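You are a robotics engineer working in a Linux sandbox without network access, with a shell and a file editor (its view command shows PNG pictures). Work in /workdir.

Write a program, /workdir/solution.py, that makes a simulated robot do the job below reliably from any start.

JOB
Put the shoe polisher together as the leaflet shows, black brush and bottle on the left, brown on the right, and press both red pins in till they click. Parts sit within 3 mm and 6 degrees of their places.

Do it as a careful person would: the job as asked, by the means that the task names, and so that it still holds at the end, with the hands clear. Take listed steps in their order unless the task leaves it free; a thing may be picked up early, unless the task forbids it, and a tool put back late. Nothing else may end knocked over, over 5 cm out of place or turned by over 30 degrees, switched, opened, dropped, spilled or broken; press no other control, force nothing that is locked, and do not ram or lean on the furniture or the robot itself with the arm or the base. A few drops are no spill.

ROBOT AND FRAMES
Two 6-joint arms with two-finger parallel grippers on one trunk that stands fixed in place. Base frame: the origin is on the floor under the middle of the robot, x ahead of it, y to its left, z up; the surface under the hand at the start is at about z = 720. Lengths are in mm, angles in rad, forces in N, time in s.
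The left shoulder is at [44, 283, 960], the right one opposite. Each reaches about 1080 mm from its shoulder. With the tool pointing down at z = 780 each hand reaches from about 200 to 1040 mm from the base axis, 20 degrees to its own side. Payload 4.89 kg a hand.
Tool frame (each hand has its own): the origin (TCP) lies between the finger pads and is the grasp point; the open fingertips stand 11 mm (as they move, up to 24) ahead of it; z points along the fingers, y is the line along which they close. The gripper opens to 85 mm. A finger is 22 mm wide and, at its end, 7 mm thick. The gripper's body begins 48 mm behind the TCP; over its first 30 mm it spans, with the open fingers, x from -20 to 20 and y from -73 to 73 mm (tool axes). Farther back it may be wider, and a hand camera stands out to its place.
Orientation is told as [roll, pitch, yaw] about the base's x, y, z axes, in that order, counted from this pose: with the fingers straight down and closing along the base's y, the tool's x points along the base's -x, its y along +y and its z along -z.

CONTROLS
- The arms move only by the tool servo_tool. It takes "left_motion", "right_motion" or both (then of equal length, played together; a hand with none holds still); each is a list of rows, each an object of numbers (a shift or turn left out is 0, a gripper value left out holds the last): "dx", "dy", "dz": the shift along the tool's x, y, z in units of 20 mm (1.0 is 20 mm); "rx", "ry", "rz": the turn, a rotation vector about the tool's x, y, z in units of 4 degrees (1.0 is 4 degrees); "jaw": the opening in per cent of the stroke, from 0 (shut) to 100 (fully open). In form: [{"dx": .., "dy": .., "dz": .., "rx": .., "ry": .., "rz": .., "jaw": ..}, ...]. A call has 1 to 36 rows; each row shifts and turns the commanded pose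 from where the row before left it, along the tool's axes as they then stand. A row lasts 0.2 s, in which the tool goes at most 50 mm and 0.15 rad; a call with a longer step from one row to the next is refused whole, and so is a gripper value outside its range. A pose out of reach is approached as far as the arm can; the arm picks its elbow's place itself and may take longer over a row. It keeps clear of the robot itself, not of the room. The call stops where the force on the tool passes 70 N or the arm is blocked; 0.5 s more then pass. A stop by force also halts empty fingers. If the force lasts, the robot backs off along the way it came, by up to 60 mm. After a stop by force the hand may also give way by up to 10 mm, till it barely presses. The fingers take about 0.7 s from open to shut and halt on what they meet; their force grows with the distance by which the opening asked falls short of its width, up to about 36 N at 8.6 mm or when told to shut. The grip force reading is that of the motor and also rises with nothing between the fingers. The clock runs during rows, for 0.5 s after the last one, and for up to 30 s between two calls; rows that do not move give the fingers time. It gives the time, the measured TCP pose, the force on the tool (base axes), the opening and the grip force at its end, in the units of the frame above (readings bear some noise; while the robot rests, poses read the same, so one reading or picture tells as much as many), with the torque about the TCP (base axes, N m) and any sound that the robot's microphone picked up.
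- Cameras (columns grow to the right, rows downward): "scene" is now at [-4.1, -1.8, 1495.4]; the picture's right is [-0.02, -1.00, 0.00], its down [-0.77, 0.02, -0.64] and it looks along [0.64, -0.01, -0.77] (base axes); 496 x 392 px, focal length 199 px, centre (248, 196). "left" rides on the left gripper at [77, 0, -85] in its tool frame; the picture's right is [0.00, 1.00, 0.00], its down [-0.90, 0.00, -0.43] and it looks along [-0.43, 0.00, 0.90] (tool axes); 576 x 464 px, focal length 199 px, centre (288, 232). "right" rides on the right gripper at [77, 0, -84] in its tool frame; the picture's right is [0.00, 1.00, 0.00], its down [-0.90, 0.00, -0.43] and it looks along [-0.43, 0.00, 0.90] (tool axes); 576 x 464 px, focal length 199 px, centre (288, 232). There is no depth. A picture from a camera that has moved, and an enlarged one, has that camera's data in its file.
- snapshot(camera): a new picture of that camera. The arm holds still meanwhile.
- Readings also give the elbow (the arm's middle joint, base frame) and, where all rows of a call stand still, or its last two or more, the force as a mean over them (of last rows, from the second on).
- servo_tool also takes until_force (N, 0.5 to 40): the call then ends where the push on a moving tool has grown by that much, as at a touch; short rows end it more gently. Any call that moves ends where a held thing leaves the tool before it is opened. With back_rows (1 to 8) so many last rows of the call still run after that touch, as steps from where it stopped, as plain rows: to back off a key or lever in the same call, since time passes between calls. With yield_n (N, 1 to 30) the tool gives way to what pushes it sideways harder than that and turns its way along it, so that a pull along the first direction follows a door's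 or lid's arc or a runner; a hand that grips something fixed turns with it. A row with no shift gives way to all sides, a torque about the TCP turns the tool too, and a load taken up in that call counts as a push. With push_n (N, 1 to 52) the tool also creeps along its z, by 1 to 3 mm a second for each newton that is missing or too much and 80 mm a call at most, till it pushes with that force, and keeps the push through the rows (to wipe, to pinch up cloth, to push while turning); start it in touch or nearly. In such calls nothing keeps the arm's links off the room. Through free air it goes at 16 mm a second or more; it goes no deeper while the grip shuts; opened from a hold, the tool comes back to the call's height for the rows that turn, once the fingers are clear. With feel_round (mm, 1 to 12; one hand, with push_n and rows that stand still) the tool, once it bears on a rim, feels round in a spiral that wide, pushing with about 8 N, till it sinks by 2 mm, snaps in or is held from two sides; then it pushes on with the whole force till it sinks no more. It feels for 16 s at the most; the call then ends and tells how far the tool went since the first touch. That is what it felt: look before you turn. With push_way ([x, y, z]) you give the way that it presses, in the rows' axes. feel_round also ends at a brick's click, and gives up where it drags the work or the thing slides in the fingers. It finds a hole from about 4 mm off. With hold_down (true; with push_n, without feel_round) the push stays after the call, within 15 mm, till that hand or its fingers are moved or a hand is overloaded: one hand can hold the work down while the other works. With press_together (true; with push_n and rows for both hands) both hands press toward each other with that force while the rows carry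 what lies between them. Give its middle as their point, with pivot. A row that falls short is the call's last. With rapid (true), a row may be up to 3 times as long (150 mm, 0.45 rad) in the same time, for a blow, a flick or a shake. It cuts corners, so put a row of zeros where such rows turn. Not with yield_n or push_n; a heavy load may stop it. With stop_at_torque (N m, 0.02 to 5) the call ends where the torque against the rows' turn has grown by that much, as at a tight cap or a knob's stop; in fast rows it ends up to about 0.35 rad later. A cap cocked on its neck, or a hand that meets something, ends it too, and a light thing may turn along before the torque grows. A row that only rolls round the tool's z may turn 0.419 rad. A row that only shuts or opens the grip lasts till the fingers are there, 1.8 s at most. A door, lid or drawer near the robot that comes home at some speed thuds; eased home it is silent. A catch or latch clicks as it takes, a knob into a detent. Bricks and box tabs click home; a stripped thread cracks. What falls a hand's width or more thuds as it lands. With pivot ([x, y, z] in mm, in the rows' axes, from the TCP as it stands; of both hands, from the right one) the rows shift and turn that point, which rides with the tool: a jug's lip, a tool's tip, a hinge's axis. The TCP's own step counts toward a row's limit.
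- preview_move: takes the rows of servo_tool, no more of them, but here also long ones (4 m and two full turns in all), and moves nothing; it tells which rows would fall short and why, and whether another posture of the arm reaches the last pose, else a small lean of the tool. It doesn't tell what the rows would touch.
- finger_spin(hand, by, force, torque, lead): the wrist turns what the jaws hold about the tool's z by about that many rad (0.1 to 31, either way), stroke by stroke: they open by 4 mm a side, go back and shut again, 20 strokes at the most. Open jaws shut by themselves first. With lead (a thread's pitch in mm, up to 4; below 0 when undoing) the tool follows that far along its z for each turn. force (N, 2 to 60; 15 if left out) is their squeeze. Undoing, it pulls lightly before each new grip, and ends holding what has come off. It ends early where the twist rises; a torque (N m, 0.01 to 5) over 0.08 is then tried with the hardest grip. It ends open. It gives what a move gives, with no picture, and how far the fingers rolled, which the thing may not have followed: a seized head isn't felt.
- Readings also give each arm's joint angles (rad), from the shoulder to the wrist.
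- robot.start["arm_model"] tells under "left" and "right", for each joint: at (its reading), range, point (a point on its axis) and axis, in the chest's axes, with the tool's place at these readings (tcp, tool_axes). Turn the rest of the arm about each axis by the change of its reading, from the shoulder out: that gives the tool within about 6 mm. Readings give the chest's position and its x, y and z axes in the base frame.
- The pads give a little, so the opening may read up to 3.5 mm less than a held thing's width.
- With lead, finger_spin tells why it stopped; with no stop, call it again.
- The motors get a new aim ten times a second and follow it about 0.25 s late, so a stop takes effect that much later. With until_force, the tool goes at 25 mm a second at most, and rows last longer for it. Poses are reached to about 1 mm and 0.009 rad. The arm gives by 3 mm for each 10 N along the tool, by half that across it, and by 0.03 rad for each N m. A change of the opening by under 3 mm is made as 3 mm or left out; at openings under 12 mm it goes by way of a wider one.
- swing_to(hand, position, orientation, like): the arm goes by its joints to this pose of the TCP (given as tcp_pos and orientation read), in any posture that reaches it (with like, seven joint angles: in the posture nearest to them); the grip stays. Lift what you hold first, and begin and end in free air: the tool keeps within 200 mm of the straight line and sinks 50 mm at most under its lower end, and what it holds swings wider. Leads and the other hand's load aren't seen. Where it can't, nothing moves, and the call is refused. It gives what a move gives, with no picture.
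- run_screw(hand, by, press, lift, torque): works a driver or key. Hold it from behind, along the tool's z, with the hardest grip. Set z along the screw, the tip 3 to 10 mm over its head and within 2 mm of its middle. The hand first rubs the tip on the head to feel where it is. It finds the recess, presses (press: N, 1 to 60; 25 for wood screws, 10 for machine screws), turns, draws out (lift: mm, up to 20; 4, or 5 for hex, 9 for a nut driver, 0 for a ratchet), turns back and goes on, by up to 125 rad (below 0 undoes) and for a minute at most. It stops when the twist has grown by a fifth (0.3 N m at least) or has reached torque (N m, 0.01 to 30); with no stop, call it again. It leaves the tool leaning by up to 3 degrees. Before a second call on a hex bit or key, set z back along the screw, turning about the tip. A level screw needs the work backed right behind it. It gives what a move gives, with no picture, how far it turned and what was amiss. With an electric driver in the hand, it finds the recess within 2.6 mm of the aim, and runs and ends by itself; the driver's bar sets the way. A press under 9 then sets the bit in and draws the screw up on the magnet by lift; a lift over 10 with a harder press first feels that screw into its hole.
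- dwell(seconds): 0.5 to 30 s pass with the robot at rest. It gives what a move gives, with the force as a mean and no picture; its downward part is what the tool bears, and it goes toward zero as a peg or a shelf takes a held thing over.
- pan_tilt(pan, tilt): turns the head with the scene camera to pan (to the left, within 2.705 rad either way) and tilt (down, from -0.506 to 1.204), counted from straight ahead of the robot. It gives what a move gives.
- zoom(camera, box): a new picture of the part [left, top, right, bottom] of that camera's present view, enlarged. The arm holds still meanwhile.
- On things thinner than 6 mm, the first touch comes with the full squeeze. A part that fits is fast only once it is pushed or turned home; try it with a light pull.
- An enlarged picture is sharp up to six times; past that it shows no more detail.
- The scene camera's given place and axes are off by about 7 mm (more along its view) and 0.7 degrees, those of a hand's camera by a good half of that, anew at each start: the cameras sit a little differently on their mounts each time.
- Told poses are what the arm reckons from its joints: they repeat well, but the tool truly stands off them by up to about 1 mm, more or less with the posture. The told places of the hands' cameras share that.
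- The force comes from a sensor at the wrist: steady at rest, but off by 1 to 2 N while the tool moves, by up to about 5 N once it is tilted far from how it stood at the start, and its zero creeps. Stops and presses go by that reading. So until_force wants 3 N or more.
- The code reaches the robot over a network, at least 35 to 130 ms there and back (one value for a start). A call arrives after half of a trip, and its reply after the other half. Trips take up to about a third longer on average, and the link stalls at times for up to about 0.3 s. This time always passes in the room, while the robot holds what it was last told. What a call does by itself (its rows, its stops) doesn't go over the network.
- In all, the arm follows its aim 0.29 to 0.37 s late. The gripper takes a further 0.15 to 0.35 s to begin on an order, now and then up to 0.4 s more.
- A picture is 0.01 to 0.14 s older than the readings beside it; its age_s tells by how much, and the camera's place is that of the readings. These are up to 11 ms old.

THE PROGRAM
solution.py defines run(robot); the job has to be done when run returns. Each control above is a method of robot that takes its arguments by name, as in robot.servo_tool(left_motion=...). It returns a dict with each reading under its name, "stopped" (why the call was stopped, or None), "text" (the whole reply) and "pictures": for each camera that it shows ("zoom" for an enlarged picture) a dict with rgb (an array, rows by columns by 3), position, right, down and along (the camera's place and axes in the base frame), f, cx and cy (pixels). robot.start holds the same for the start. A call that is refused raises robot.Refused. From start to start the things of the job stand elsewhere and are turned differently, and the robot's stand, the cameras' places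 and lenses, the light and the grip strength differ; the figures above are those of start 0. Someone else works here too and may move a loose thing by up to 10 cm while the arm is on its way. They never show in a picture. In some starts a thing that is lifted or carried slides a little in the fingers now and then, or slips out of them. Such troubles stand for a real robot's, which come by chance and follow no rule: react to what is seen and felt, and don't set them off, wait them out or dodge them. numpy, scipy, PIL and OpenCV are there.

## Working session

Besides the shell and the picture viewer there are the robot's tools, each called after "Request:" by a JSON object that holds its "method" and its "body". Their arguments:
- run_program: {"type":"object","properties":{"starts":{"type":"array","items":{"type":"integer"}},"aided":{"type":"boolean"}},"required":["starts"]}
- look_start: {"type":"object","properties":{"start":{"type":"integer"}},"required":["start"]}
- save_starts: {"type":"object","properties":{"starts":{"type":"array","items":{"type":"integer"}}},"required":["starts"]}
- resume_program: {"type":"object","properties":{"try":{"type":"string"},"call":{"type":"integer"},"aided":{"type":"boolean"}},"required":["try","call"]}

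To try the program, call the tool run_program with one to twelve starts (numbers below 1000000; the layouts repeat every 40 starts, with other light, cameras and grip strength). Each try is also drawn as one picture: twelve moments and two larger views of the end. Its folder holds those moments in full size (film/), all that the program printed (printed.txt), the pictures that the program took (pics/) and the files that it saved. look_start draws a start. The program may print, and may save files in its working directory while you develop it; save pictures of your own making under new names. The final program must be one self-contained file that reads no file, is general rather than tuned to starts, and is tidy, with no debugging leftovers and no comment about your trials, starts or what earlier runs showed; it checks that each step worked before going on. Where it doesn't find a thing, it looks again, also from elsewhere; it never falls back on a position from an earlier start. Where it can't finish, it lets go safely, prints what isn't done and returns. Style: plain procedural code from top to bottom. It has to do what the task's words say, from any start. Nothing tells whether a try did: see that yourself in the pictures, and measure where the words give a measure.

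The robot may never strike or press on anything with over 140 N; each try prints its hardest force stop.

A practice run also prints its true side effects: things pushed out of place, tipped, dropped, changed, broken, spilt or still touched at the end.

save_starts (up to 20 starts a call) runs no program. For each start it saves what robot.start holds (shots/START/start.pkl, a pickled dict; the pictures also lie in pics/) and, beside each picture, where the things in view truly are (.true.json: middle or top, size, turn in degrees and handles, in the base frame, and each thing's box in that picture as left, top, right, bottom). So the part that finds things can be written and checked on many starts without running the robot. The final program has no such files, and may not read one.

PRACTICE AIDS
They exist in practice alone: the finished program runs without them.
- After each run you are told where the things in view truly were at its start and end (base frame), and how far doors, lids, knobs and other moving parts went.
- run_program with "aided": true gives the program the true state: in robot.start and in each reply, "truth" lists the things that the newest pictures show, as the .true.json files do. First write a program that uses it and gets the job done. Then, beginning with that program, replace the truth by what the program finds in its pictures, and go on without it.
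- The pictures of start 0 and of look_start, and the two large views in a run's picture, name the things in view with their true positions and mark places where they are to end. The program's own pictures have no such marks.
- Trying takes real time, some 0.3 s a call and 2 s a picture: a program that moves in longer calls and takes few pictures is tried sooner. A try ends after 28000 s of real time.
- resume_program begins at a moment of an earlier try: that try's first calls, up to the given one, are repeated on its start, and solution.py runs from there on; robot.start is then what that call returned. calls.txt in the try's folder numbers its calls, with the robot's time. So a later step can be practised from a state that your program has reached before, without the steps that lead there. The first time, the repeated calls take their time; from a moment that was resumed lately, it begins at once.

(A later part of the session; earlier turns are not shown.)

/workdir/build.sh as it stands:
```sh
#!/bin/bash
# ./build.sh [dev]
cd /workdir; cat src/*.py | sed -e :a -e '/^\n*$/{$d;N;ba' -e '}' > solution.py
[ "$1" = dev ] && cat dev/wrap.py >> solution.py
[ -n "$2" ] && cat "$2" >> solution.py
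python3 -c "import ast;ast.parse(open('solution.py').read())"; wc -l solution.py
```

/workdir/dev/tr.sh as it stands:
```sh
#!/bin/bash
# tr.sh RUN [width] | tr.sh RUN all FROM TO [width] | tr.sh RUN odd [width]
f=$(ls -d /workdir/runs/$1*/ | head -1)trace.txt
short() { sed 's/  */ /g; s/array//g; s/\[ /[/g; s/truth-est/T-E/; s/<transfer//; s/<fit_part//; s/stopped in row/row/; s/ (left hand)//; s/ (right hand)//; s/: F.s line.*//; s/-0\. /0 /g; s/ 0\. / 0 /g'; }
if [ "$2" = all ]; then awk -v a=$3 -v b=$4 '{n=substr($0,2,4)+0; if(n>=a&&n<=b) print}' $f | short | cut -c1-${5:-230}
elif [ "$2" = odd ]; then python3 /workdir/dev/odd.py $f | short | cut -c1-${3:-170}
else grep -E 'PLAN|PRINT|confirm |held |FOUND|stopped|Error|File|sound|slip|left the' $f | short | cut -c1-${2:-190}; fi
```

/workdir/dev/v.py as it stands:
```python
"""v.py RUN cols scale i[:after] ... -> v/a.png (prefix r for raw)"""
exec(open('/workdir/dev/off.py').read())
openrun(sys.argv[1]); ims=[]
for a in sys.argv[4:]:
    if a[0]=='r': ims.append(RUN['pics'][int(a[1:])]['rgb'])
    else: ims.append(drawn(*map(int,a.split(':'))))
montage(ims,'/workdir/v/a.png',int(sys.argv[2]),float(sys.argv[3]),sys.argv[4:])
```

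View /workdir/v/a.png

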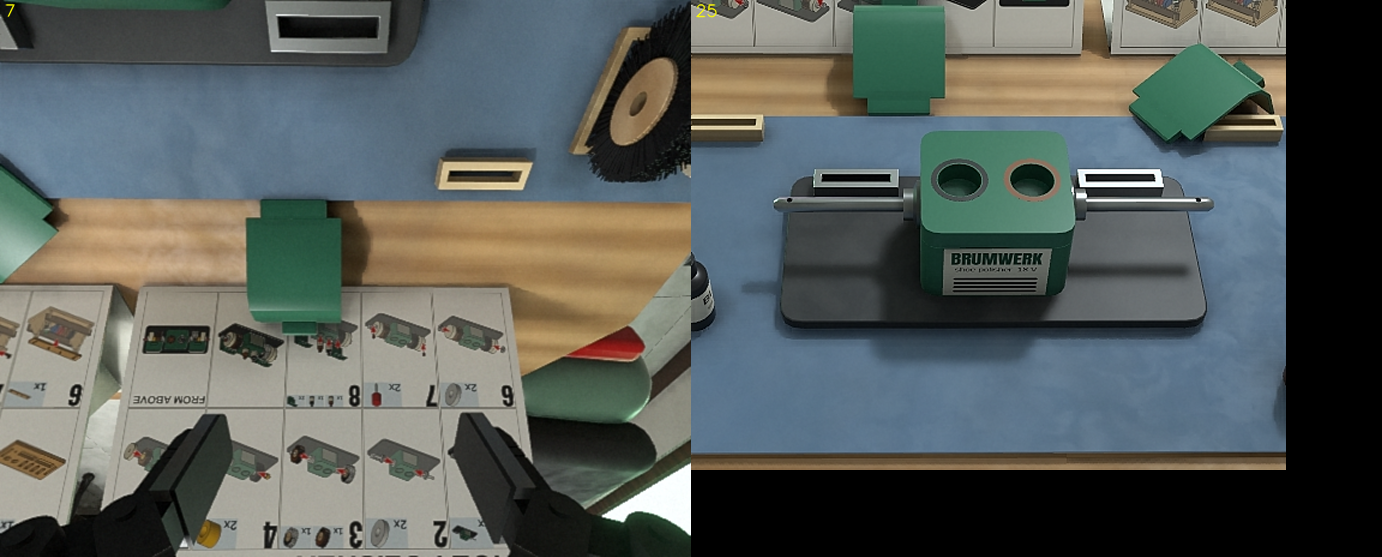

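```bash
cd /workdir; ./build.sh dev
```

```text
2152 solution.py
```

Request:
{"method": "run_program", "body": {"starts": [10,12,13,14,15,16,17,18], "aided": true}}

```text
start 10: the program ran to its end; ended at 1250 s after 593 calls; force stops 0; side effects: none; picture: runs/020_start10/film.png
truly, at the start (base frame, mm): metal flange middle [685.0, 370.0, 747.0], turned 0.0 degrees; black brush wheel middle [795.0, 415.0, 772.0], turned 1.0 degrees; yellow spacer middle [685.0, 470.0, 742.0], turned 180.0 degrees; felt buff middle [795.0, 482.0, 771.0], turned 1.0 degrees; metal flange middle [685.0, 420.0, 747.0], turned 0.0 degrees; green splash guard middle [841.0, 351.0, 731.0], turned 110.0 degrees; black cream bottle middle [649.0, 328.0, 766.0], turned 168.0 degrees; metal flange middle [685.0, -210.0, 747.0], turned 0.0 degrees; brown brush wheel middle [795.0, -255.0, 772.0], turned -6.0 degrees; yellow spacer middle [685.0, -310.0, 742.0], turned 180.0 degrees; felt buff middle [795.0, -322.0, 771.0], turned 1.0 degrees; metal flange middle [685.0, -260.0, 747.0], turned 0.0 degrees; green splash guard middle [762.0, -174.0, 736.0], turned 0.0 degrees; brown cream bottle middle [663.0, -163.0, 766.0], turned -8.0 degrees; red locking pin middle [550.0, 447.0, 736.0], turned -10.0 degrees; red locking pin middle [574.0, -289.0, 736.0], turned -1.0 degrees
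truly, at the end (base frame, mm): metal flange middle [700.0, 158.0, 795.0], turned 0.0 degrees; black brush wheel middle [700.0, 177.0, 795.0], turned 0.0 degrees; yellow spacer middle [700.0, 200.0, 795.0], turned 180.0 degrees; felt buff middle [700.0, 219.0, 795.0], turned 180.0 degrees; metal flange middle [700.0, 234.0, 795.0], turned 0.0 degrees; green splash guard middle [736.0, -36.0, 803.0], turned -90.0 degrees; black cream bottle middle [700.0, 109.0, 844.0], turned 161.0 degrees; metal flange middle [700.0, -74.0, 795.0], turned 180.0 degrees; brown brush wheel middle [700.0, -17.0, 795.0], turned 180.0 degrees; yellow spacer middle [700.0, -40.0, 795.0], turned 0.0 degrees; felt buff middle [700.0, -59.0, 795.0], turned 0.0 degrees; metal flange middle [700.0, 2.0, 795.0], turned 180.0 degrees; green splash guard middle [736.0, 196.0, 803.0], turned -90.0 degrees; brown cream bottle middle [700.0, 52.0, 844.0], turned -9.0 degrees; red locking pin middle [700.0, 246.0, 799.0], turned 104.0 degrees; red locking pin middle [700.0, -87.0, 799.0], turned -75.0 degrees

start 12: the program ran to its end; ended at 1167 s after 572 calls; force stops 0; side effects: none; picture: runs/020_start12/film.png
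truly, at the start (base frame, mm): metal flange middle [585.0, 220.0, 747.0], turned 0.0 degrees; black brush wheel middle [695.0, 265.0, 772.0], turned 0.0 degrees; yellow spacer middle [585.0, 320.0, 742.0], turned 180.0 degrees; felt buff middle [695.0, 332.0, 771.0], turned 1.0 degrees; metal flange middle [585.0, 270.0, 747.0], turned 0.0 degrees; green splash guard middle [831.0, 9.0, 752.0], turned 90.0 degrees; black cream bottle middle [536.0, 175.0, 766.0], turned 27.0 degrees; metal flange middle [585.0, -360.0, 747.0], turned 0.0 degrees; brown brush wheel middle [695.0, -405.0, 772.0], turned 0.0 degrees; yellow spacer middle [585.0, -460.0, 742.0], turned 180.0 degrees; felt buff middle [695.0, -472.0, 771.0], turned 1.0 degrees; metal flange middle [585.0, -410.0, 747.0], turned 0.0 degrees; green splash guard middle [783.0, -283.0, 734.0], turned 29.0 degrees; brown cream bottle middle [473.0, -313.0, 766.0], turned -34.0 degrees; red locking pin middle [554.0, 354.0, 736.0], turned -6.0 degrees; red locking pin middle [547.0, -342.0, 736.0], turned 29.0 degrees
truly, at the end (base frame, mm): metal flange middle [600.0, 8.0, 795.0], turned 0.0 degrees; black brush wheel middle [600.0, 27.0, 795.0], turned 180.0 degrees; yellow spacer middle [600.0, 50.0, 795.0], turned 180.0 degrees; felt buff middle [600.0, 69.0, 795.0], turned 180.0 degrees; metal flange middle [600.0, 84.0, 795.0], turned 180.0 degrees; green splash guard middle [636.0, -186.0, 803.0], turned -90.0 degrees; black cream bottle middle [600.0, -41.0, 844.0], turned 20.0 degrees; metal flange middle [600.0, -148.0, 795.0], turned 0.0 degrees; brown brush wheel middle [600.0, -167.0, 795.0], turned 0.0 degrees; yellow spacer middle [600.0, -190.0, 795.0], turned 0.0 degrees; felt buff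 middle [600.0, -209.0, 795.0], turned 180.0 degrees; metal flange middle [600.0, -224.0, 795.0], turned 0.0 degrees; green splash guard middle [636.0, 46.0, 803.0], turned -90.0 degrees; brown cream bottle middle [600.0, -99.0, 844.0], turned -31.0 degrees; red locking pin middle [600.0, 96.0, 799.0], turned 104.0 degrees; red locking pin middle [600.0, -237.0, 799.0], turned -105.0 degrees

start 13: the program ran to its end; ended at 1096 s after 524 calls; force stops 0; side effects: none; picture: runs/020_start13/film.png
truly, at the start (base frame, mm): metal flange middle [585.0, 170.0, 747.0], turned 0.0 degrees; black brush wheel middle [695.0, 215.0, 772.0], turned 0.0 degrees; yellow spacer middle [585.0, 270.0, 742.0], turned 180.0 degrees; felt buff middle [695.0, 282.0, 771.0], turned 1.0 degrees; metal flange middle [585.0, 220.0, 747.0], turned 0.0 degrees; green splash guard middle [741.0, 73.0, 732.0], turned -83.0 degrees; black cream bottle middle [431.0, 115.0, 766.0], turned -147.0 degrees; metal flange middle [585.0, -410.0, 747.0], turned 0.0 degrees; brown brush wheel middle [695.0, -455.0, 772.0], turned 0.0 degrees; yellow spacer middle [585.0, -510.0, 742.0], turned 180.0 degrees; felt buff middle [695.0, -522.0, 771.0], turned 1.0 degrees; metal flange middle [585.0, -460.0, 747.0], turned 0.0 degrees; green splash guard middle [719.0, -363.0, 789.0], turned -90.0 degrees; brown cream bottle middle [459.0, -274.0, 766.0], turned 4.0 degrees; red locking pin middle [469.0, 203.0, 736.0], turned 56.0 degrees; red locking pin middle [462.0, -466.0, 736.0], turned 38.0 degrees
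truly, at the end (base frame, mm): metal flange middle [600.0, -42.0, 795.0], turned 0.0 degrees; black brush wheel middle [600.0, -23.0, 795.0], turned 0.0 degrees; yellow spacer middle [600.0, 0.0, 795.0], turned 0.0 degrees; felt buff middle [600.0, 19.0, 795.0], turned 180.0 degrees; metal flange middle [600.0, 34.0, 795.0], turned 180.0 degrees; green splash guard middle [636.0, -236.0, 803.0], turned -90.0 degrees; black cream bottle middle [601.0, -92.0, 844.0], turned -150.0 degrees; metal flange middle [600.0, -198.0, 795.0], turned 180.0 degrees; brown brush wheel middle [600.0, -217.0, 795.0], turned 180.0 degrees; yellow spacer middle [600.0, -240.0, 795.0], turned 0.0 degrees; felt buff middle [600.0, -259.0, 795.0], turned 0.0 degrees; metal flange middle [600.0, -274.0, 795.0], turned 180.0 degrees; green splash guard middle [636.0, -4.0, 803.0], turned -90.0 degrees; brown cream bottle middle [600.0, -149.0, 844.0], turned 7.0 degrees; red locking pin middle [600.0, 46.0, 799.0], turned 73.0 degrees; red locking pin middle [600.0, -287.0, 799.0], turned -167.0 degrees

start 14: the program ran to its end; ended at 1243 s after 608 calls; force stops 0; side effects: none; picture: runs/020_start14/film.png
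truly, at the start (base frame, mm): metal flange middle [785.0, 370.0, 747.0], turned 0.0 degrees; black brush wheel middle [895.0, 415.0, 772.0], turned 0.0 degrees; yellow spacer middle [785.0, 470.0, 742.0], turned 180.0 degrees; felt buff middle [895.0, 482.0, 771.0], turned 2.0 degrees; metal flange middle [785.0, 420.0, 747.0], turned 0.0 degrees; green splash guard middle [651.0, 100.0, 736.0], turned 27.0 degrees; black cream bottle middle [755.0, 303.0, 766.0], turned 85.0 degrees; metal flange middle [785.0, -210.0, 747.0], turned 0.0 degrees; brown brush wheel middle [895.0, -255.0, 772.0], turned 0.0 degrees; yellow spacer middle [785.0, -310.0, 742.0], turned 180.0 degrees; felt buff middle [895.0, -322.0, 771.0], turned 2.0 degrees; metal flange middle [785.0, -260.0, 747.0], turned 0.0 degrees; green splash guard middle [953.0, -127.0, 745.0], turned 9.0 degrees; brown cream bottle middle [740.0, -174.0, 766.0], turned -93.0 degrees; red locking pin middle [729.0, 378.0, 736.0], turned -136.0 degrees; red locking pin middle [683.0, -251.0, 736.0], turned 149.0 degrees
truly, at the end (base frame, mm): metal flange middle [800.0, 158.0, 795.0], turned 0.0 degrees; black brush wheel middle [800.0, 177.0, 795.0], turned 180.0 degrees; yellow spacer middle [800.0, 200.0, 795.0], turned 180.0 degrees; felt buff middle [800.0, 219.0, 795.0], turned 180.0 degrees; metal flange middle [800.0, 234.0, 795.0], turned 0.0 degrees; green splash guard middle [836.0, 195.0, 803.0], turned -90.0 degrees; black cream bottle middle [801.0, 109.0, 844.0], turned 90.0 degrees; metal flange middle [800.0, 2.0, 795.0], turned 0.0 degrees; brown brush wheel middle [800.0, -17.0, 795.0], turned 180.0 degrees; yellow spacer middle [800.0, -40.0, 795.0], turned 180.0 degrees; felt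 buff middle [800.0, -59.0, 795.0], turned 0.0 degrees; metal flange middle [800.0, -75.0, 795.0], turned -179.0 degrees; green splash guard middle [836.0, -36.0, 803.0], turned -90.0 degrees; brown cream bottle middle [801.0, 51.0, 844.0], turned -94.0 degrees; red locking pin middle [800.0, 246.0, 799.0], turned 44.0 degrees; red locking pin middle [800.0, -87.0, 799.0], turned -105.0 degrees
The buff slipped out of the fingers.

start 15: the program ran to its end; ended at 1196 s after 568 calls; force stops 0; side effects: none; picture: runs/020_start15/film.png
truly, at the start (base frame, mm): metal flange middle [685.0, 320.0, 747.0], turned 0.0 degrees; black brush wheel middle [795.0, 365.0, 772.0], turned 0.0 degrees; yellow spacer middle [685.0, 420.0, 742.0], turned 180.0 degrees; felt buff middle [795.0, 432.0, 771.0], turned 1.0 degrees; metal flange middle [685.0, 370.0, 747.0], turned 0.0 degrees; green splash guard middle [886.0, 94.0, 731.0], turned 151.0 degrees; black cream bottle middle [535.0, 261.0, 766.0], turned 87.0 degrees; metal flange middle [685.0, -260.0, 747.0], turned 0.0 degrees; brown brush wheel middle [795.0, -305.0, 772.0], turned 0.0 degrees; yellow spacer middle [685.0, -360.0, 742.0], turned 180.0 degrees; felt buff middle [795.0, -372.0, 771.0], turned 1.0 degrees; metal flange middle [685.0, -310.0, 747.0], turned 0.0 degrees; green splash guard middle [684.0, -161.0, 774.0], turned -178.0 degrees; brown cream bottle middle [557.0, -222.0, 766.0], turned -131.0 degrees; red locking pin middle [544.0, 304.0, 736.0], turned -65.0 degrees; red locking pin middle [649.0, -345.0, 736.0], turned -48.0 degrees
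truly, at the end (base frame, mm): metal flange middle [700.0, 108.0, 795.0], turned 0.0 degrees; black brush wheel middle [700.0, 127.0, 795.0], turned 0.0 degrees; yellow spacer middle [700.0, 150.0, 795.0], turned 180.0 degrees; felt buff middle [700.0, 169.0, 795.0], turned 0.0 degrees; metal flange middle [700.0, 184.0, 795.0], turned 0.0 degrees; green splash guard middle [736.0, 146.0, 803.0], turned -90.0 degrees; black cream bottle middle [700.0, 59.0, 844.0], turned 90.0 degrees; metal flange middle [700.0, -48.0, 795.0], turned 0.0 degrees; brown brush wheel middle [700.0, -67.0, 795.0], turned 0.0 degrees; yellow spacer middle [700.0, -90.0, 795.0], turned 180.0 degrees; felt buff middle [700.0, -109.0, 795.0], turned 180.0 degrees; metal flange middle [700.0, -124.0, 795.0], turned 180.0 degrees; green splash guard middle [736.0, -86.0, 803.0], turned -90.0 degrees; brown cream bottle middle [700.0, 1.0, 844.0], turned -137.0 degrees; red locking pin middle [700.0, 196.0, 799.0], turned 104.0 degrees; red locking pin middle [700.0, -137.0, 799.0], turned -67.0 degrees

start 16: the program ran to its end; ended at 834 s after 405 calls; force stops 0; side effects: none; picture: runs/020_start16/film.png
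truly, at the start (base frame, mm): metal flange middle [735.0, 317.0, 748.0], turned 90.0 degrees; black brush wheel middle [845.0, 365.0, 772.0], turned -1.0 degrees; yellow spacer middle [735.0, 420.0, 742.0], turned 180.0 degrees; felt buff middle [845.0, 432.0, 771.0], turned -1.0 degrees; metal flange middle [735.0, 372.0, 748.0], turned -90.0 degrees; green splash guard middle [776.0, 308.0, 741.0], turned -148.0 degrees; black cream bottle middle [599.0, 350.0, 766.0], turned -2.0 degrees; metal flange middle [735.0, -260.0, 747.0], turned 0.0 degrees; brown brush wheel middle [845.0, -305.0, 772.0], turned 0.0 degrees; yellow spacer middle [735.0, -360.0, 742.0], turned 180.0 degrees; felt buff middle [845.0, -372.0, 771.0], turned -1.0 degrees; metal flange middle [735.0, -310.0, 747.0], turned 0.0 degrees; green splash guard middle [869.0, -213.0, 789.0], turned -90.0 degrees; brown cream bottle middle [635.0, -237.0, 766.0], turned 178.0 degrees; red locking pin middle [693.0, 368.0, 736.0], turned -62.0 degrees; red locking pin middle [688.0, -324.0, 736.0], turned 45.0 degrees
truly, at the end (base frame, mm): metal flange middle [750.0, 184.0, 795.0], turned 0.0 degrees; black brush wheel middle [750.0, 127.0, 795.0], turned 0.0 degrees; yellow spacer middle [750.0, 150.0, 795.0], turned 0.0 degrees; felt buff middle [750.0, 169.0, 795.0], turned 0.0 degrees; metal flange middle [735.0, 369.0, 747.0], turned 0.0 degrees; green splash guard middle [609.0, 179.0, 736.0], turned 0.0 degrees; black cream bottle middle [599.0, 350.0, 766.0], turned -2.0 degrees; metal flange middle [750.0, 108.0, 795.0], turned 0.0 degrees; brown brush wheel middle [750.0, -67.0, 795.0], turned 0.0 degrees; yellow spacer middle [750.0, -91.0, 795.0], turned 0.0 degrees; felt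 buff middle [750.0, -110.0, 795.0], turned 180.0 degrees; metal flange middle [750.0, -48.0, 795.0], turned 180.0 degrees; green splash guard middle [869.0, -213.0, 789.0], turned -90.0 degrees; brown cream bottle middle [635.0, -237.0, 766.0], turned 178.0 degrees; red locking pin middle [693.0, 368.0, 736.0], turned -62.0 degrees; red locking pin middle [688.0, -324.0, 736.0], turned 45.0 degrees
Not done: the flange on the right is not fitted.
Not done: the pin on the left is not fitted.
Not done: the pin on the right is not fitted.
Not done: the black bottle on the left is not fitted.

start 17: the program ran to its end; ended at 1092 s after 528 calls; force stops 0; side effects: none; picture: runs/020_start17/film.png
truly, at the start (base frame, mm): metal flange middle [635.0, 270.0, 747.0], turned 0.0 degrees; black brush wheel middle [745.0, 315.0, 772.0], turned 0.0 degrees; yellow spacer middle [635.0, 370.0, 742.0], turned 180.0 degrees; felt buff middle [745.0, 382.0, 771.0], turned 0.0 degrees; metal flange middle [635.0, 320.0, 747.0], turned 0.0 degrees; green splash guard middle [779.0, 164.0, 738.0], turned -114.0 degrees; black cream bottle middle [470.0, 321.0, 766.0], turned -86.0 degrees; metal flange middle [635.0, -310.0, 747.0], turned 0.0 degrees; brown brush wheel middle [745.0, -355.0, 772.0], turned 0.0 degrees; yellow spacer middle [635.0, -410.0, 742.0], turned 180.0 degrees; felt buff middle [745.0, -422.0, 771.0], turned 0.0 degrees; metal flange middle [635.0, -360.0, 747.0], turned 0.0 degrees; green splash guard middle [769.0, -263.0, 789.0], turned -90.0 degrees; brown cream bottle middle [528.0, -167.0, 766.0], turned 97.0 degrees; red locking pin middle [585.0, 393.0, 736.0], turned -61.0 degrees; red locking pin middle [511.0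, -332.0, 736.0], turned -24.0 degrees
truly, at the end (base frame, mm): metal flange middle [650.0, 58.0, 795.0], turned -180.0 degrees; black brush wheel middle [650.0, 77.0, 795.0], turned 0.0 degrees; yellow spacer middle [650.0, 100.0, 795.0], turned -180.0 degrees; felt buff middle [650.0, 119.0, 795.0], turned 0.0 degrees; metal flange middle [650.0, 134.0, 795.0], turned 0.0 degrees; green splash guard middle [686.0, 96.0, 803.0], turned -90.0 degrees; black cream bottle middle [650.0, 8.0, 844.0], turned -91.0 degrees; metal flange middle [650.0, -98.0, 795.0], turned 180.0 degrees; brown brush wheel middle [650.0, -117.0, 795.0], turned 180.0 degrees; yellow spacer middle [650.0, -141.0, 795.0], turned 180.0 degrees; felt buff middle [650.0, -160.0, 795.0], turned -180.0 degrees; metal flange middle [650.0, -175.0, 795.0], turned -180.0 degrees; green splash guard middle [686.0, -136.0, 803.0], turned -90.0 degrees; brown cream bottle middle [650.0, -49.0, 844.0], turned 103.0 degrees; red locking pin middle [650.0, 146.0, 799.0], turned -67.0 degrees; red locking pin middle [650.0, -187.0, 799.0], turned -107.0 degrees

start 18: the program ran to its end; ended at 1210 s after 582 calls; force stops 0; side effects: none; picture: runs/020_start18/film.png
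truly, at the start (base frame, mm): metal flange middle [635.0, 170.0, 747.0], turned 0.0 degrees; black brush wheel middle [745.0, 215.0, 772.0], turned 0.0 degrees; yellow spacer middle [635.0, 270.0, 742.0], turned 180.0 degrees; felt buff middle [745.0, 282.0, 771.0], turned 2.0 degrees; metal flange middle [635.0, 220.0, 747.0], turned 0.0 degrees; green splash guard middle [789.0, -88.0, 739.0], turned -127.0 degrees; black cream bottle middle [480.0, 63.0, 766.0], turned 156.0 degrees; metal flange middle [635.0, -410.0, 747.0], turned 0.0 degrees; brown brush wheel middle [745.0, -455.0, 772.0], turned 0.0 degrees; yellow spacer middle [635.0, -510.0, 742.0], turned 180.0 degrees; felt buff middle [745.0, -522.0, 771.0], turned 2.0 degrees; metal flange middle [635.0, -460.0, 747.0], turned 0.0 degrees; green splash guard middle [763.0, -359.0, 739.0], turned -175.0 degrees; brown cream bottle middle [527.0, -413.0, 766.0], turned 1.0 degrees; red locking pin middle [547.0, 252.0, 736.0], turned 98.0 degrees; red locking pin middle [587.0, -471.0, 736.0], turned 83.0 degrees
truly, at the end (base frame, mm): metal flange middle [650.0, -42.0, 795.0], turned 180.0 degrees; black brush wheel middle [650.0, -23.0, 795.0], turned 0.0 degrees; yellow spacer middle [650.0, 0.0, 795.0], turned 0.0 degrees; felt buff middle [650.0, 19.0, 795.0], turned 0.0 degrees; metal flange middle [650.0, 34.0, 795.0], turned 0.0 degrees; green splash guard middle [686.0, -236.0, 803.0], turned -90.0 degrees; black cream bottle middle [649.0, -91.0, 844.0], turned 159.0 degrees; metal flange middle [650.0, -198.0, 795.0], turned 0.0 degrees; brown brush wheel middle [650.0, -217.0, 795.0], turned 0.0 degrees; yellow spacer middle [650.0, -240.0, 795.0], turned 0.0 degrees; felt buff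 middle [650.0, -259.0, 795.0], turned 180.0 degrees; metal flange middle [650.0, -274.0, 795.0], turned 180.0 degrees; green splash guard middle [686.0, -4.0, 803.0], turned -90.0 degrees; brown cream bottle middle [650.0, -149.0, 844.0], turned 1.0 degrees; red locking pin middle [650.0, 46.0, 799.0], turned 136.0 degrees; red locking pin middle [650.0, -287.0, 799.0], turned -76.0 degrees
```

```bash
cd /workdir; cat dev/odd.py; for s in 16 14; do echo == $s; dev/tr.sh 020_start$s odd 190; done
```

```text
"""Only the lines of a trace that are out of the ordinary."""
import re, sys
for l in open(sys.argv[1]):
    l = l.rstrip()
    m = re.search(r'truth-est \[([^\]]*)\]', l)
    err = max(abs(float(v)) for v in m.group(1).split()) if m else 0
    if ' PLAN ' in l:
        m = re.match(r"(\[.*?\] PLAN \d+ \S+) \('([a-z ]+)', array\((.*?)\)\) \('(\w+)', 'cost (\S+) lean (\S+) to', array\((.*?)\)", l)
        print(f"{m[1]} {m[2]} {m[3]} {m[4]} c{m[5]} {m[6]} to {m[7]}".replace(',', '') if m else l)
    elif 'confirm ' in l and (' False ' in l or err > 2) or ' held ' in l and err > (1.2 if 'pin' in l else 2): print(l)
    elif re.search(r'FOUND|Error|File|thud|crack|slip|left the|feel_|NOTE', l) or 'PRINT' in l and 'off by' not in l: print(l)
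    elif 'stopped' in l and 'push_home' not in l and 'press_pin' not in l: print(l)
== 16
[49 77.8] FOUND 56.6s missing {'stand': 1}
[52 77.8] PLAN 0 2.0s guard [26.5 278.5 11.5] left c0.7 0/5 to [-140. 150. 7.7]
[74 149.0] PLAN 1 2.3s flange [-15.2 -290.2 18.7] right c0.7 0/15 to [0. 78. 66.]
[101 211.4] PLAN 2 0.6s flange [-15.2 -340.4 18.4] right c0.5 1/0 to [0. -78. 66.]
[127 265.4] PLAN 3 0.2s black brush [95.1 335.5 43.5] left c0.7 1/0 to [0. 97. 66.]
[153 319.9] PLAN 4 0.1s brown brush [94.8 -335.3 43.3] right c1.0 0/0 to [0. -97. 66.]
[166 345.8] held brown brush change [-2.5 -0.4 0.6] [0.3 -2.8 1.5] (T-E [-2.1 0.7 1. ] tilt 91)
[181 377.5] PLAN 5 4.2s spacer [-15. 390.3 11.8] left c1.1 1/0 to [0. 120. 66.]
[207 435.5] PLAN 6 4.1s spacer [-14.6 -390.9 12.2] right c1.1 4/7 to [0. -120. 66.]
[233 493.0] PLAN 7 0.1s buff [95.6 402.8 41.5] left c0.5 1/0 to [0. 139. 66.]
[259 543.2] PLAN 8 0.1s buff [95. -402.3 41.8] right c0.5 0/0 to [0. -139. 66.]
[272 568.5] held buff change [-2.3 1. 2.4] [-0.6 -2.2 0.4] (T-E [-1.7 -0.8 2.3] tilt 90)
[276 585.3] r bring_home<carry_out 2 rows push_=10.0 feel_=4 p [-1.3 -139. 105.8] miss [1.6 50.8 -2.3] F [0.1, -2.9, 1.6] gap 22.1 the right tool went since the first touch: [1.3, 50.9, -3.0
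[287 600.3] NOTE no plan 9 flange
[287 600.3] NOTE look again flange [196.9 0.8 10.2] 0.44 loosen<assemble<_run_code
[291 609.9] confirm flange [111, 112] True mark 0.51 [198.2 0.8 10.1] moved [1.3 0 -0.1] axis [-89. 1. -46.] (T-E [-198.2 77.2 55.9] tilt 90)
[291 609.9] NOTE look again flange [198.4 35.8 10.1] 0.63 loosen<assemble<_run_code
[295 617.3] confirm flange [113, 114] False mark 0.39 [198.4 35.8 10.1] moved [0. 0 0.] axis [92. -2. 38.] (T-E [-198.4 42.2 55.9] tilt 90)
[297 620.2] confirm flange [113, 114, 115] False mark 0.35 [198.4 35.8 10.1] moved [0. 0 0.] axis [92. -2. 38.] (T-E [-198.4 42.2 55.9] tilt 90)
[297 620.2] NOTE forget None ['flange'] look_again<loosen<assemble
[301 625.8] NOTE search 0
[311 643.6] FOUND 1.8s missing {}
[314 643.6] PLAN 11 4.9s flange [-15.2 291.4 18.2] left c1.1 6/7 to [0. 154. 66.]
[340 704.0] NOTE no plan 12 flange
[340 704.0] NOTE look again flange [198.2 0.8 10.1] 0.51 loosen<assemble<_run_code
[344 713.7] confirm flange [137, 138] True mark 0.59 [196.9 2.2 8.4] moved [-1.3 1.5 -1.7] axis [-85. 2. -53.] (T-E [-196.9 75.8 57.6] tilt 90)
[348 719.6] NOTE no plan 13 flange
[348 719.6] NOTE shove False ['flange'] loosen<assemble<_run_code
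[348 719.6] NOTE look again flange [196.9 2.2 8.4] 0.56 loosen<assemble<_run_code
[352 729.4] confirm flange [142, 143] True mark 0.60 [197.6 0.6 6.3] moved [0.7 -1.7 -2.1] axis [-86. 3. -52.] (T-E [-197.6 77.4 59.7] tilt 90)
[356 735.2] NOTE no plan 14 flange
[356 735.2] NOTE shove False ['flange'] loosen<assemble<_run_code
[356 735.2] NOTE look again flange [197.6 0.6 6.3] 0.57 loosen<assemble<_run_code
[360 745.2] confirm flange [147, 148] True mark 0.60 [197.6 0.5 6.4] moved [0. -0.1 0.1] axis [-85. 3. -53.] (T-E [-197.6 77.5 59.6] tilt 90)
[364 751.1] NOTE no plan 15 flange
[364 751.1] NOTE shove False ['flange'] loosen<assemble<_run_code
[364 751.1] NOTE look again flange [197.6 0.5 6.4] 0.54 loosen<assemble<_run_code
[367 759.0] confirm flange [152] True mark 0.58 [194.5 -0.1 3.3] moved [-3.1 -0.6 -3.1] axis [-81. 2. -59.] (T-E [-194.5 -77.9 62.7] tilt 90)
[371 765.0] NOTE no plan 16 flange
[371 765.0] NOTE shove False ['flange'] loosen<assemble<_run_code
[371 765.0] NOTE look again flange [194.5 -0.1 3.3] 0.53 loosen<assemble<_run_code
[375 776.6] confirm flange [156, 157] False mark 0.31 [194.5 -0.1 3.3] moved [0. 0 0.] axis [-81. 2. -59.] (T-E [-194.5 -77.9 62.7] tilt 90)
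[377 779.1] confirm flange [156, 157, 158] True mark 0.53 [204.3 -4.4 -6.6] moved [9.7 -4.3 -9.9] axis [-81. 1. -58.] (T-E [-204.3 -73.6 72.6] tilt 90)
[381 785.4] NOTE no plan 17 flange
[381 785.4] NOTE shove False ['flange'] loosen<assemble<_run_code
[381 785.4] NOTE look again flange [204.3 -4.4 -6.6] 0.56 loosen<assemble<_run_code
[385 795.6] confirm flange [162, 163] True mark 0.59 [206.7 -10.2 -10.4] moved [2.4 -5.8 -3.8] axis [-81. 1. -58.] (T-E [-206.7 -67.8 76.4] tilt 90)
[389 801.9] NOTE no plan 18 flange
[389 801.9] NOTE shove False ['flange'] loosen<assemble<_run_code
[389 801.9] NOTE look again flange [206.7 -10.2 -10.4] 0.59 loosen<assemble<_run_code
[393 812.1] confirm flange [167, 168] True mark 0.62 [210.9 -16.2 -14.9] moved [4.2 -6. -4.5] axis [-83. -2. -56.] (T-E [-210.9 -61.8 80.9] tilt 90)
[397 818.4] NOTE no plan 19 flange
[397 818.4] NOTE shove False ['flange'] loosen<assemble<_run_code
[397 818.4] NOTE look again flange [210.9 -16.2 -14.9] 0.56 loosen<assemble<_run_code
[401 826.8] confirm flange [172, 173] True mark 0.63 [211.7 -16.4 -15.5] moved [0.7 -0.2 -0.6] axis [-82. -4. -57.] (T-E [-211.7 -61.6 81.5] tilt 90)
[405 833.3] PRINT Not done: the flange on the right is not fitted.
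[405 833.3] PRINT Not done: the pin on the left is not fitted.
[405 833.3] PRINT Not done: the pin on the right is not fitted.
[405 833.3] PRINT Not done: the black bottle on the left is not fitted.
[405 833.3] PRINT Not done: the brown bottle on the right is not fitted.
[405 833.3] PRINT Not done: the guard on the left is not fitted.
[405 833.3] PRINT Not done: the guard on the right is not fitted.
[405 833.3] NOTE memory 548 MB cpu 117
== 14
[46 72.4] FOUND 48.9s missing {'stand': 1}
[49 72.4] PLAN 0 1.4s flange [-15.2 290. 19.2] left c0.5 1/0 to [0. 78. 66.]
[75 158.2] PLAN 1 0.6s flange [-15.1 -290.3 18.4] right c0.5 0/0 to [0. -78. 66.]
[101 211.6] PLAN 2 0.6s black bottle [-44.9 223.3 38.2] left c-0.1 1/0 to [-155. 180. 37.]
[123 246.2] PLAN 3 0.1s black brush [94.9 335.3 43.8] left c0.7 1/0 to [0. 97. 66.]
[151 301.8] PLAN 4 0.1s brown brush [94.5 -334. 45. ] right c0.7 3/0 to [0. -97. 66.]
[164 326.8] held brown brush change [2.7 -1.3 0 ] [1.9 3.8 -1. ] (T-E [3.1 1.4 0.6] tilt 90)
[168 346.2] r bring_home<carry_out 2 rows push_=10.0 feel_=4 p [0.3 -115.2 110.5] miss [-1.8 80.3 -0.2] F [0.2, 0.4, 0.6] gap 30.0 the right tool went since the first touch: [-1.7, 80.4, 0.3
[179 361.5] PLAN 5 4.0s spacer [-15. 390.8 12.5] left c1.1 5/7 to [0. 120. 66.]
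[207 420.6] PLAN 6 4.0s spacer [-15. -389.4 11.8] right c1.2 3/0 to [0. -120. 66.]
[233 481.9] PLAN 7 0.1s buff [95.1 402.4 42.2] left c0.5 0/0 to [0. 139. 66.]
[259 531.8] PLAN 8 0.1s buff [95.3 -402.2 41.5] right c0.5 0/0 to [0. -139. 66.]
[269 550.0] r travel<line_up<bring_home 15 rows p [0.1 -206.4 165.3] miss [0 0.1 58.1] F [0.4, -0.3, 1.1] gap 0.0 heard: thud | row 11: the held thing left the tool; the commanded pose is no
[271 552.6] PRINT The buff slipped out of the fingers.
[271 552.6] NOTE forget None ['buff'] transfer<carry_out<assemble
[275 557.6] NOTE search 0
[285 577.4] FOUND 0.8s missing {}
[288 577.4] PLAN 10 0.1s buff [15.5 -247.2 43.1] right c0.5 0/0 to [0. -139. 66.]
[313 626.0] PLAN 11 4.2s flange [-15.3 340.5 18.9] left c1.0 6/7 to [0. 154. 66.]
[339 682.2] PLAN 12 4.4s flange [-15. -340.1 18.5] right c1.1 7/7 to [0. -154. 66.]
[367 740.5] PLAN 13 1.2s pin [-77.9 305. 7. ] left c2.5 47/45 to [0. 166.5 89.8]
[371 748.3] confirm pin [140, 141] True mark 0.62 [-76.9 302.8 7.2] moved [1. -2.3 0.2] axis [-70. 71. -2.] (T-E [-1.1 2.3 -0.3] tilt 90)
[401 820.4] PLAN 14 10.3s pin [-121.6 -338.7 7.1] right c1.2 2/0 to [-170. -330. 11.]
[423 865.1] PLAN 15 1.2s pin [-170.5 -329.1 6.6] right c2.5 46/45 to [0. -166.5 89.8]
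[457 939.2] PLAN 16 0.0s black bottle [-154.8 179.7 38.1] left c-0.1 0/0 to [0. 29. 115.1]
[487 998.4] PLAN 17 0.0s brown bottle [-59.7 -254. 37.8] right c-0.1 0/0 to [0. -29. 115.1]
[517 1057.7] PLAN 18 2.0s guard [-148.7 20.3 7. ] left c0.8 16/15 to [-140. 30. 7.7]
[535 1089.8] confirm guard [193, 194] True mark 0.77 [-139.3 30.6 7.8] moved [0 0.5 -0.6] axis [-1. -91. 42.] (T-E [2.3 -0.6 -0.8] tilt 65)
[539 1096.5] PLAN 19 0.4s guard [-139.3 30.6 7.8] left c2.2 55/10 to [38. 116. 74.]
[573 1167.0] PLAN 20 0.1s guard [152.9 -206.7 15.5] right c3.5 57/0 to [38. -116. 74.]
[608 1243.0] NOTE memory 524 MB cpu 142
```

```bash
cd /workdir; export OMP_NUM_THREADS=1; dev/tr.sh 020_start16 all 49 50 200 | grep -v look | head -32; python3 dev/v.py 020_start16 3 0.8 111:113 112:113 r137 r7 r25 r28
```

```text
[49 77.8] FOUND 56.6s missing {'stand': 1}
[49 77.8] leaflet [283.5 173.3 122.8] [-86. 2. 51.] 
[49 77.8] leaflet [336.6 -344.7 124.7] [-86. 1. 50.] 
[49 77.8] guard [26.5 278.5 11.5] [-46. 74. 49.] (T-E [-0.5 -0.5 0.5] tilt 61)
[49 77.8] guard [118.9 -243.1 60.5] [-1. 0 100.] (T-E [0.1 0.1 -0.5] tilt 2)
[49 77.8] buff [95.6 402.8 41.5] [0. -100. -1.] (T-E [-0.6 -0.8 0.5] tilt 90)
[49 77.8] buff [95. -402.3 41.8] [0 -100. 0.] (T-E [0. 0.3 0.2] tilt 90)
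[49 77.8] black brush [95.1 335.5 43.5] [0. 100. 2.] (T-E [-0.1 -0.5 -0.5] tilt 90)
[49 77.8] brown brush [94.8 -335.3 43.3] [0. 100. 1.] (T-E [0.2 0.3 -0.3] tilt 90)
[49 77.8] black bottle [-151. 320.5 37.7] [1. -1. 100.] (T-E [0. -0.5 -0.7] tilt 0)
[49 77.8] brown bottle [-114.8 -267.1 37.6] [0 0 100.] (T-E [-0.2 0.1 -0.6] tilt 0)
[49 77.8] bowl [69.9 -575. 17.8] [0 -1. 100.] 
[49 77.8] nail brush [-85.4 -577.3 12.3] [4. 1. 100.] 
[49 77.8] spacer [-15. 390.3 11.8] [2. 100. -2.] (T-E [0. -0.3 1.2] tilt 90)
[49 77.8] spacer [-14.6 -390.9 12.2] [2. 100. -6.] (T-E [-0.4 0.9 0.8] tilt 90)
[49 77.8] pin [-65.5 333.9 7. ] [-89. -45. -1.] (T-E [-0.4 -0.5 -0.1] tilt 90)
[49 77.8] pin [-68.4 -347.3 6.7] [-72. 70. 0.] (T-E [-0.7 0.2 0.3] tilt 90)
[49 77.8] flange [-15.2 -340.4 18.4] [0 100. -1.] (T-E [0.2 0.4 -0.4] tilt 90)
[49 77.8] flange [-15.2 -290.2 18.7] [0 100. -0.] (T-E [0.2 0.2 -0.7] tilt 90)
[49 77.8] flange [196.9 0.8 10.2] [-92. 1. -39.] (T-E [-211.9 286.2 8.8] tilt 101)
[49 77.8] flange [198.4 35.8 10.1] [92. -2. 38.] (T-E [-213.4 251.2 8.9] tilt 101)
[49 77.8] post [-95. 340.4 11.3] [0. -1. 100.] 
[49 77.8] post [-95.1 -340.1 10.9] [0. 0 100.] 
[49 77.8] stand [144.5 242.9 8.6] [3. 1. 100.] 
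```

View /workdir/v/a.png

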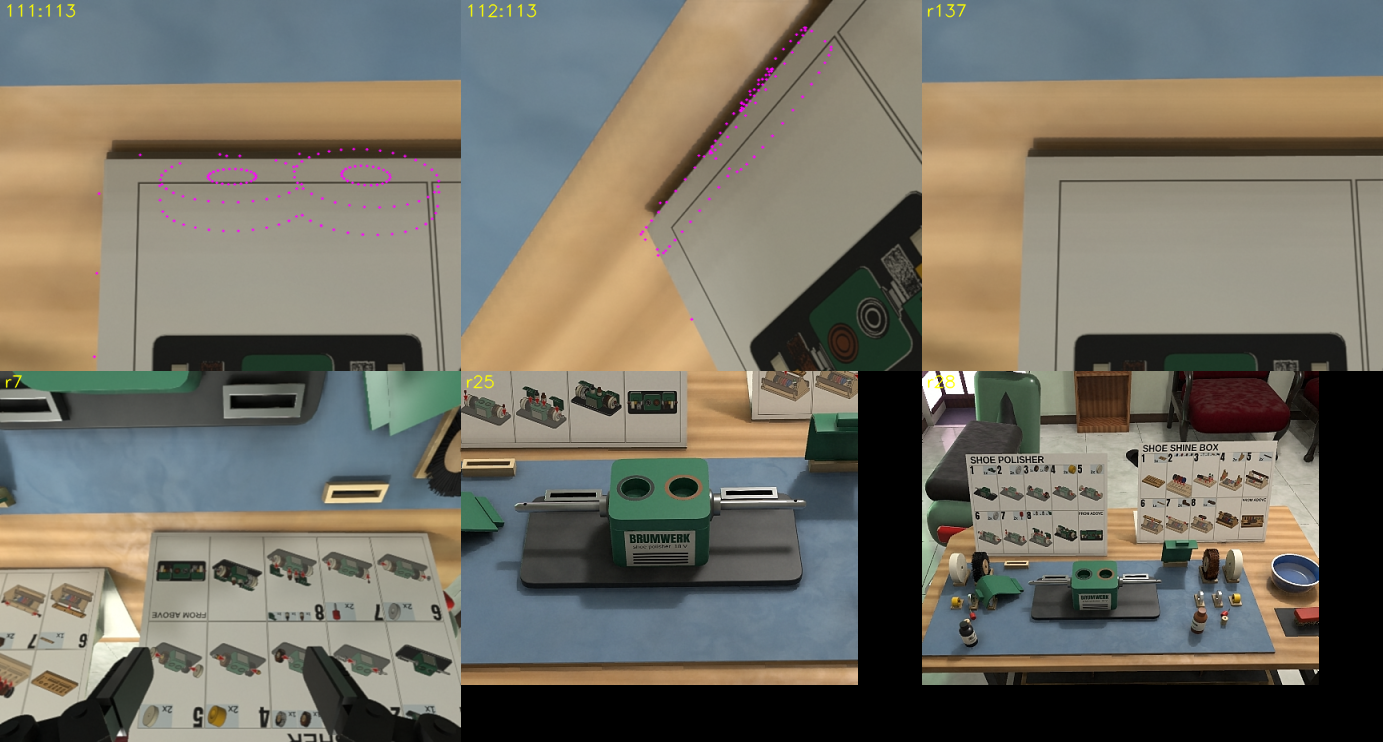

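```bash
cd /workdir; for s in 10 12 13 15 17 18; do echo == $s; dev/tr.sh 020_start$s odd 170 | grep -v -E "PLAN .* (flange|spacer|buff|brush|bottle) .* c(0|1|-0)\.|memory"; done
```

```text
== 10
[49 77.8] FOUND 51.7s missing {'stand': 1}
[152 317.6] NOTE no plan 4 brown brush
[152 317.6] NOTE look again brown brush [94.3 -334.2 45. ] 0.62 loosen<assemble<_run_code
[156 329.8] NOTE look again buff [95.1 -402. 41.8] 0.85 loosen<assemble<_run_code
[160 335.2] NOTE look again guard [61.5 -253.1 7.5] 0.79 loosen<assemble<_run_code
[165 347.4] NOTE look again flange [-15.1 -289.9 18.5] 0.54 loosen<assemble<_run_code
[169 356.2] NOTE look again spacer [-15. -389.2 12.1] 0.68 loosen<assemble<_run_code
[333 695.0] PLAN 11 15.8s guard [61.8 -253.5 6.9] right c0.7 5/5 to [-140. -30. 7.7]
[381 805.2] PLAN 13 1.2s pin [-152.2 357.7 7.2] left c2.5 49/45 to [0. 166.5 89.8]
[385 814.6] confirm pin [149, 150] True mark 0.83 [-152.7 356.5 4.4] moved [-0.5 -1.2 -2.8] axis [-16. -99. 0.] (T-E [1.1 0.7 2.6] tilt 90)
[398 848.6] l bring_home<carry_out 2 rows push_=6 feel_=2.5 p [-10.3 186.8 93.5] miss [-0.5 1.2 -9.2] F [0.9, 0.6, 0.2] gap 13.6 the left tool went since the first touch:
[415 884.6] PLAN 14 1.4s pin [-126. -359.5 6.8] right c3.0 37/55 to [0. -166.5 89.8]
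[428 912.7] held pin change [-0.8 0.6 2.7] [0.3 -1. -0.9] (T-E [0.2 -1.8 0.2] tilt 1)
[511 1079.3] PLAN 17 0.2s guard [-139.9 -30.5 6.6] left c1.5 44/20 to [38. 116. 74.]
[541 1145.6] PLAN 18 1.5s guard [139.8 270.6 3.3] left c0.6 0/5 to [-140. 240. 7.7]
[563 1186.2] PLAN 19 0.2s guard [-140.7 240.5 7.2] left c1.7 54/10 to [38. -116. 74.]
== 12
[49 75.4] FOUND 44.8s missing {}
[314 645.8] PLAN 10 0.8s pin [-47.2 414.7 6.9] left c2.6 38/55 to [0. 166.5 89.8]
[370 757.9] PLAN 12 1.4s pin [-57.3 -263.3 6.8] right c2.4 45/45 to [0. -166.5 89.8]
[464 945.6] PLAN 15 2.3s guard [182.7 -212.2 5.9] right c0.6 7/5 to [-140. -240. 7.7]
[487 990.4] PLAN 16 0.2s guard [-140.7 -240.8 7. ] right c1.5 44/20 to [38. 116. 74.]
[517 1052.4] PLAN 17 4.2s guard [231.5 79.7 23.6] right c2.7 22/5 to [-140. -240. 7.7]
[542 1104.1] PLAN 18 0.1s guard [-141. -242.2 6.8] right c1.5 44/20 to [38. -116. 74.]
== 13
[49 78.3] FOUND 52.1s missing {'post': 1, 'stand': 1}
[314 655.2] PLAN 10 0.9s pin [-136.8 314.5 7.4] left c2.6 36/55 to [0. 166.5 89.8]
[348 733.8] PLAN 11 3.7s pin [-145.6 -351.9 7. ] right c0.6 0/0 to [-170. -360. 11.]
[370 776.1] PLAN 12 1.2s pin [-170.9 -360.9 6.7] right c2.4 45/45 to [0. -166.5 89.8]
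[464 968.3] PLAN 15 0.6s guard [119.3 -243. 60.7] right c0.2 1/0 to [38. 116. 74.]
[494 1028.8] PLAN 16 0.3s guard [141.4 193.3 3. ] right c2.9 1/60 to [38. -116. 74.]
== 15
[49 77.7] FOUND 48.7s missing {'post': 1, 'stand': 1}
[52 77.7] PLAN 0 2.0s guard [-16.1 -191.2 45.7] right c1.2 34/5 to [-140. -150. 7.7]
[356 738.0] PLAN 12 1.3s pin [-164.6 270. 6.9] left c2.5 47/45 to [0. 166.5 89.8]
[372 786.1] l bring_home<carry_out 2 rows push_=6 feel_=2.5 p [-10.4 184.8 95.8] miss [0.4 -2.2 -10.5] F [1.3, 0.0, 2.2] gap 13.6 the left tool went since the first touch
[390 823.2] PLAN 13 1.3s pin [-58.2 -381.6 7.9] right c2.4 46/45 to [0. -166.5 89.8]
[484 1019.4] PLAN 16 2.1s guard [186.6 63.4 2. ] left c0.6 1/5 to [-140. 240. 7.7]
[506 1063.8] PLAN 17 0.1s guard [-139.1 239.9 6.9] left c1.6 44/20 to [38. 116. 74.]
[536 1129.5] PLAN 18 0.1s guard [-138.3 -152.8 7. ] right c1.5 44/20 to [38. -116. 74.]
== 17
[49 78.2] FOUND 46.3s missing {'post': 1, 'stand': 1}
[318 667.5] PLAN 10 1.1s pin [-56.3 417.6 6.6] left c2.5 47/45 to [0. 166.5 89.8]
[322 675.7] confirm pin [123, 124] False mark 0.40 [-56.3 417.6 6.6] moved [0. 0 0.] axis [87. 49. -4.] (T-E [-99. -4.7 0 ] tilt 90)
[322 675.7] NOTE forget None ['pin'] approach<carry_out
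[326 680.7] NOTE search 0
[337 703.5] FOUND 0.6s missing {}
[340 703.5] PLAN 12 0.8s pin [-154.3 407.8 7.4] left c2.3 44/45 to [0. 166.5 89.8]
[374 777.6] PLAN 13 1.1s pin [-135.1 -303.1 7.1] right c2.5 48/45 to [0. -166.5 89.8]
[468 969.2] PLAN 16 0.1s guard [128.5 183.7 10.1] left c1.4 40/20 to [38. 116. 74.]
[498 1031.0] PLAN 17 0.0s guard [119.7 -243.6 60. ] right c0.2 1/0 to [38. -116. 74.]
== 18
[49 75.7] FOUND 46.7s missing {'stand': 1}
[316 645.5] PLAN 10 1.3s pin [-112.1 371.2 6.7] left c2.6 56/35 to [0. 166.5 89.8]
[372 758.4] PLAN 12 1.0s pin [-71.8 -349.3 6.9] right c2.5 33/55 to [0. -166.5 89.8]
[466 951.4] PLAN 15 2.5s guard [112.7 -239.5 10.2] right c0.8 12/15 to [-140. -240. 7.7]
[488 993.0] PLAN 16 0.4s guard [-140.4 -238.6 7.4] right c1.5 44/20 to [38. 116. 74.]
[518 1054.7] PLAN 17 2.9s guard [138.7 32.1 9.5] right c0.9 24/15 to [-140. -240. 7.7]
[541 1102.2] PLAN 18 0.1s guard [-139.9 -238.7 6.7] right c1.5 45/20 to [38. -116. 74.]
[557 1151.5] r bring_home<carry_out 2 rows push_=10.0 feel_=4 p [33.8 -112.4 139.1] miss [1.9 4.9 -24.9] F [0.3, 0.1, 1.2] gap 35.9 the right tool went since the first to
[559 1157.6] held guard change [-4.6 0.6 -3.2] [-0.8 -5.1 0.1] (T-E [2.1 -0.9 2.4] tilt 10)
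```

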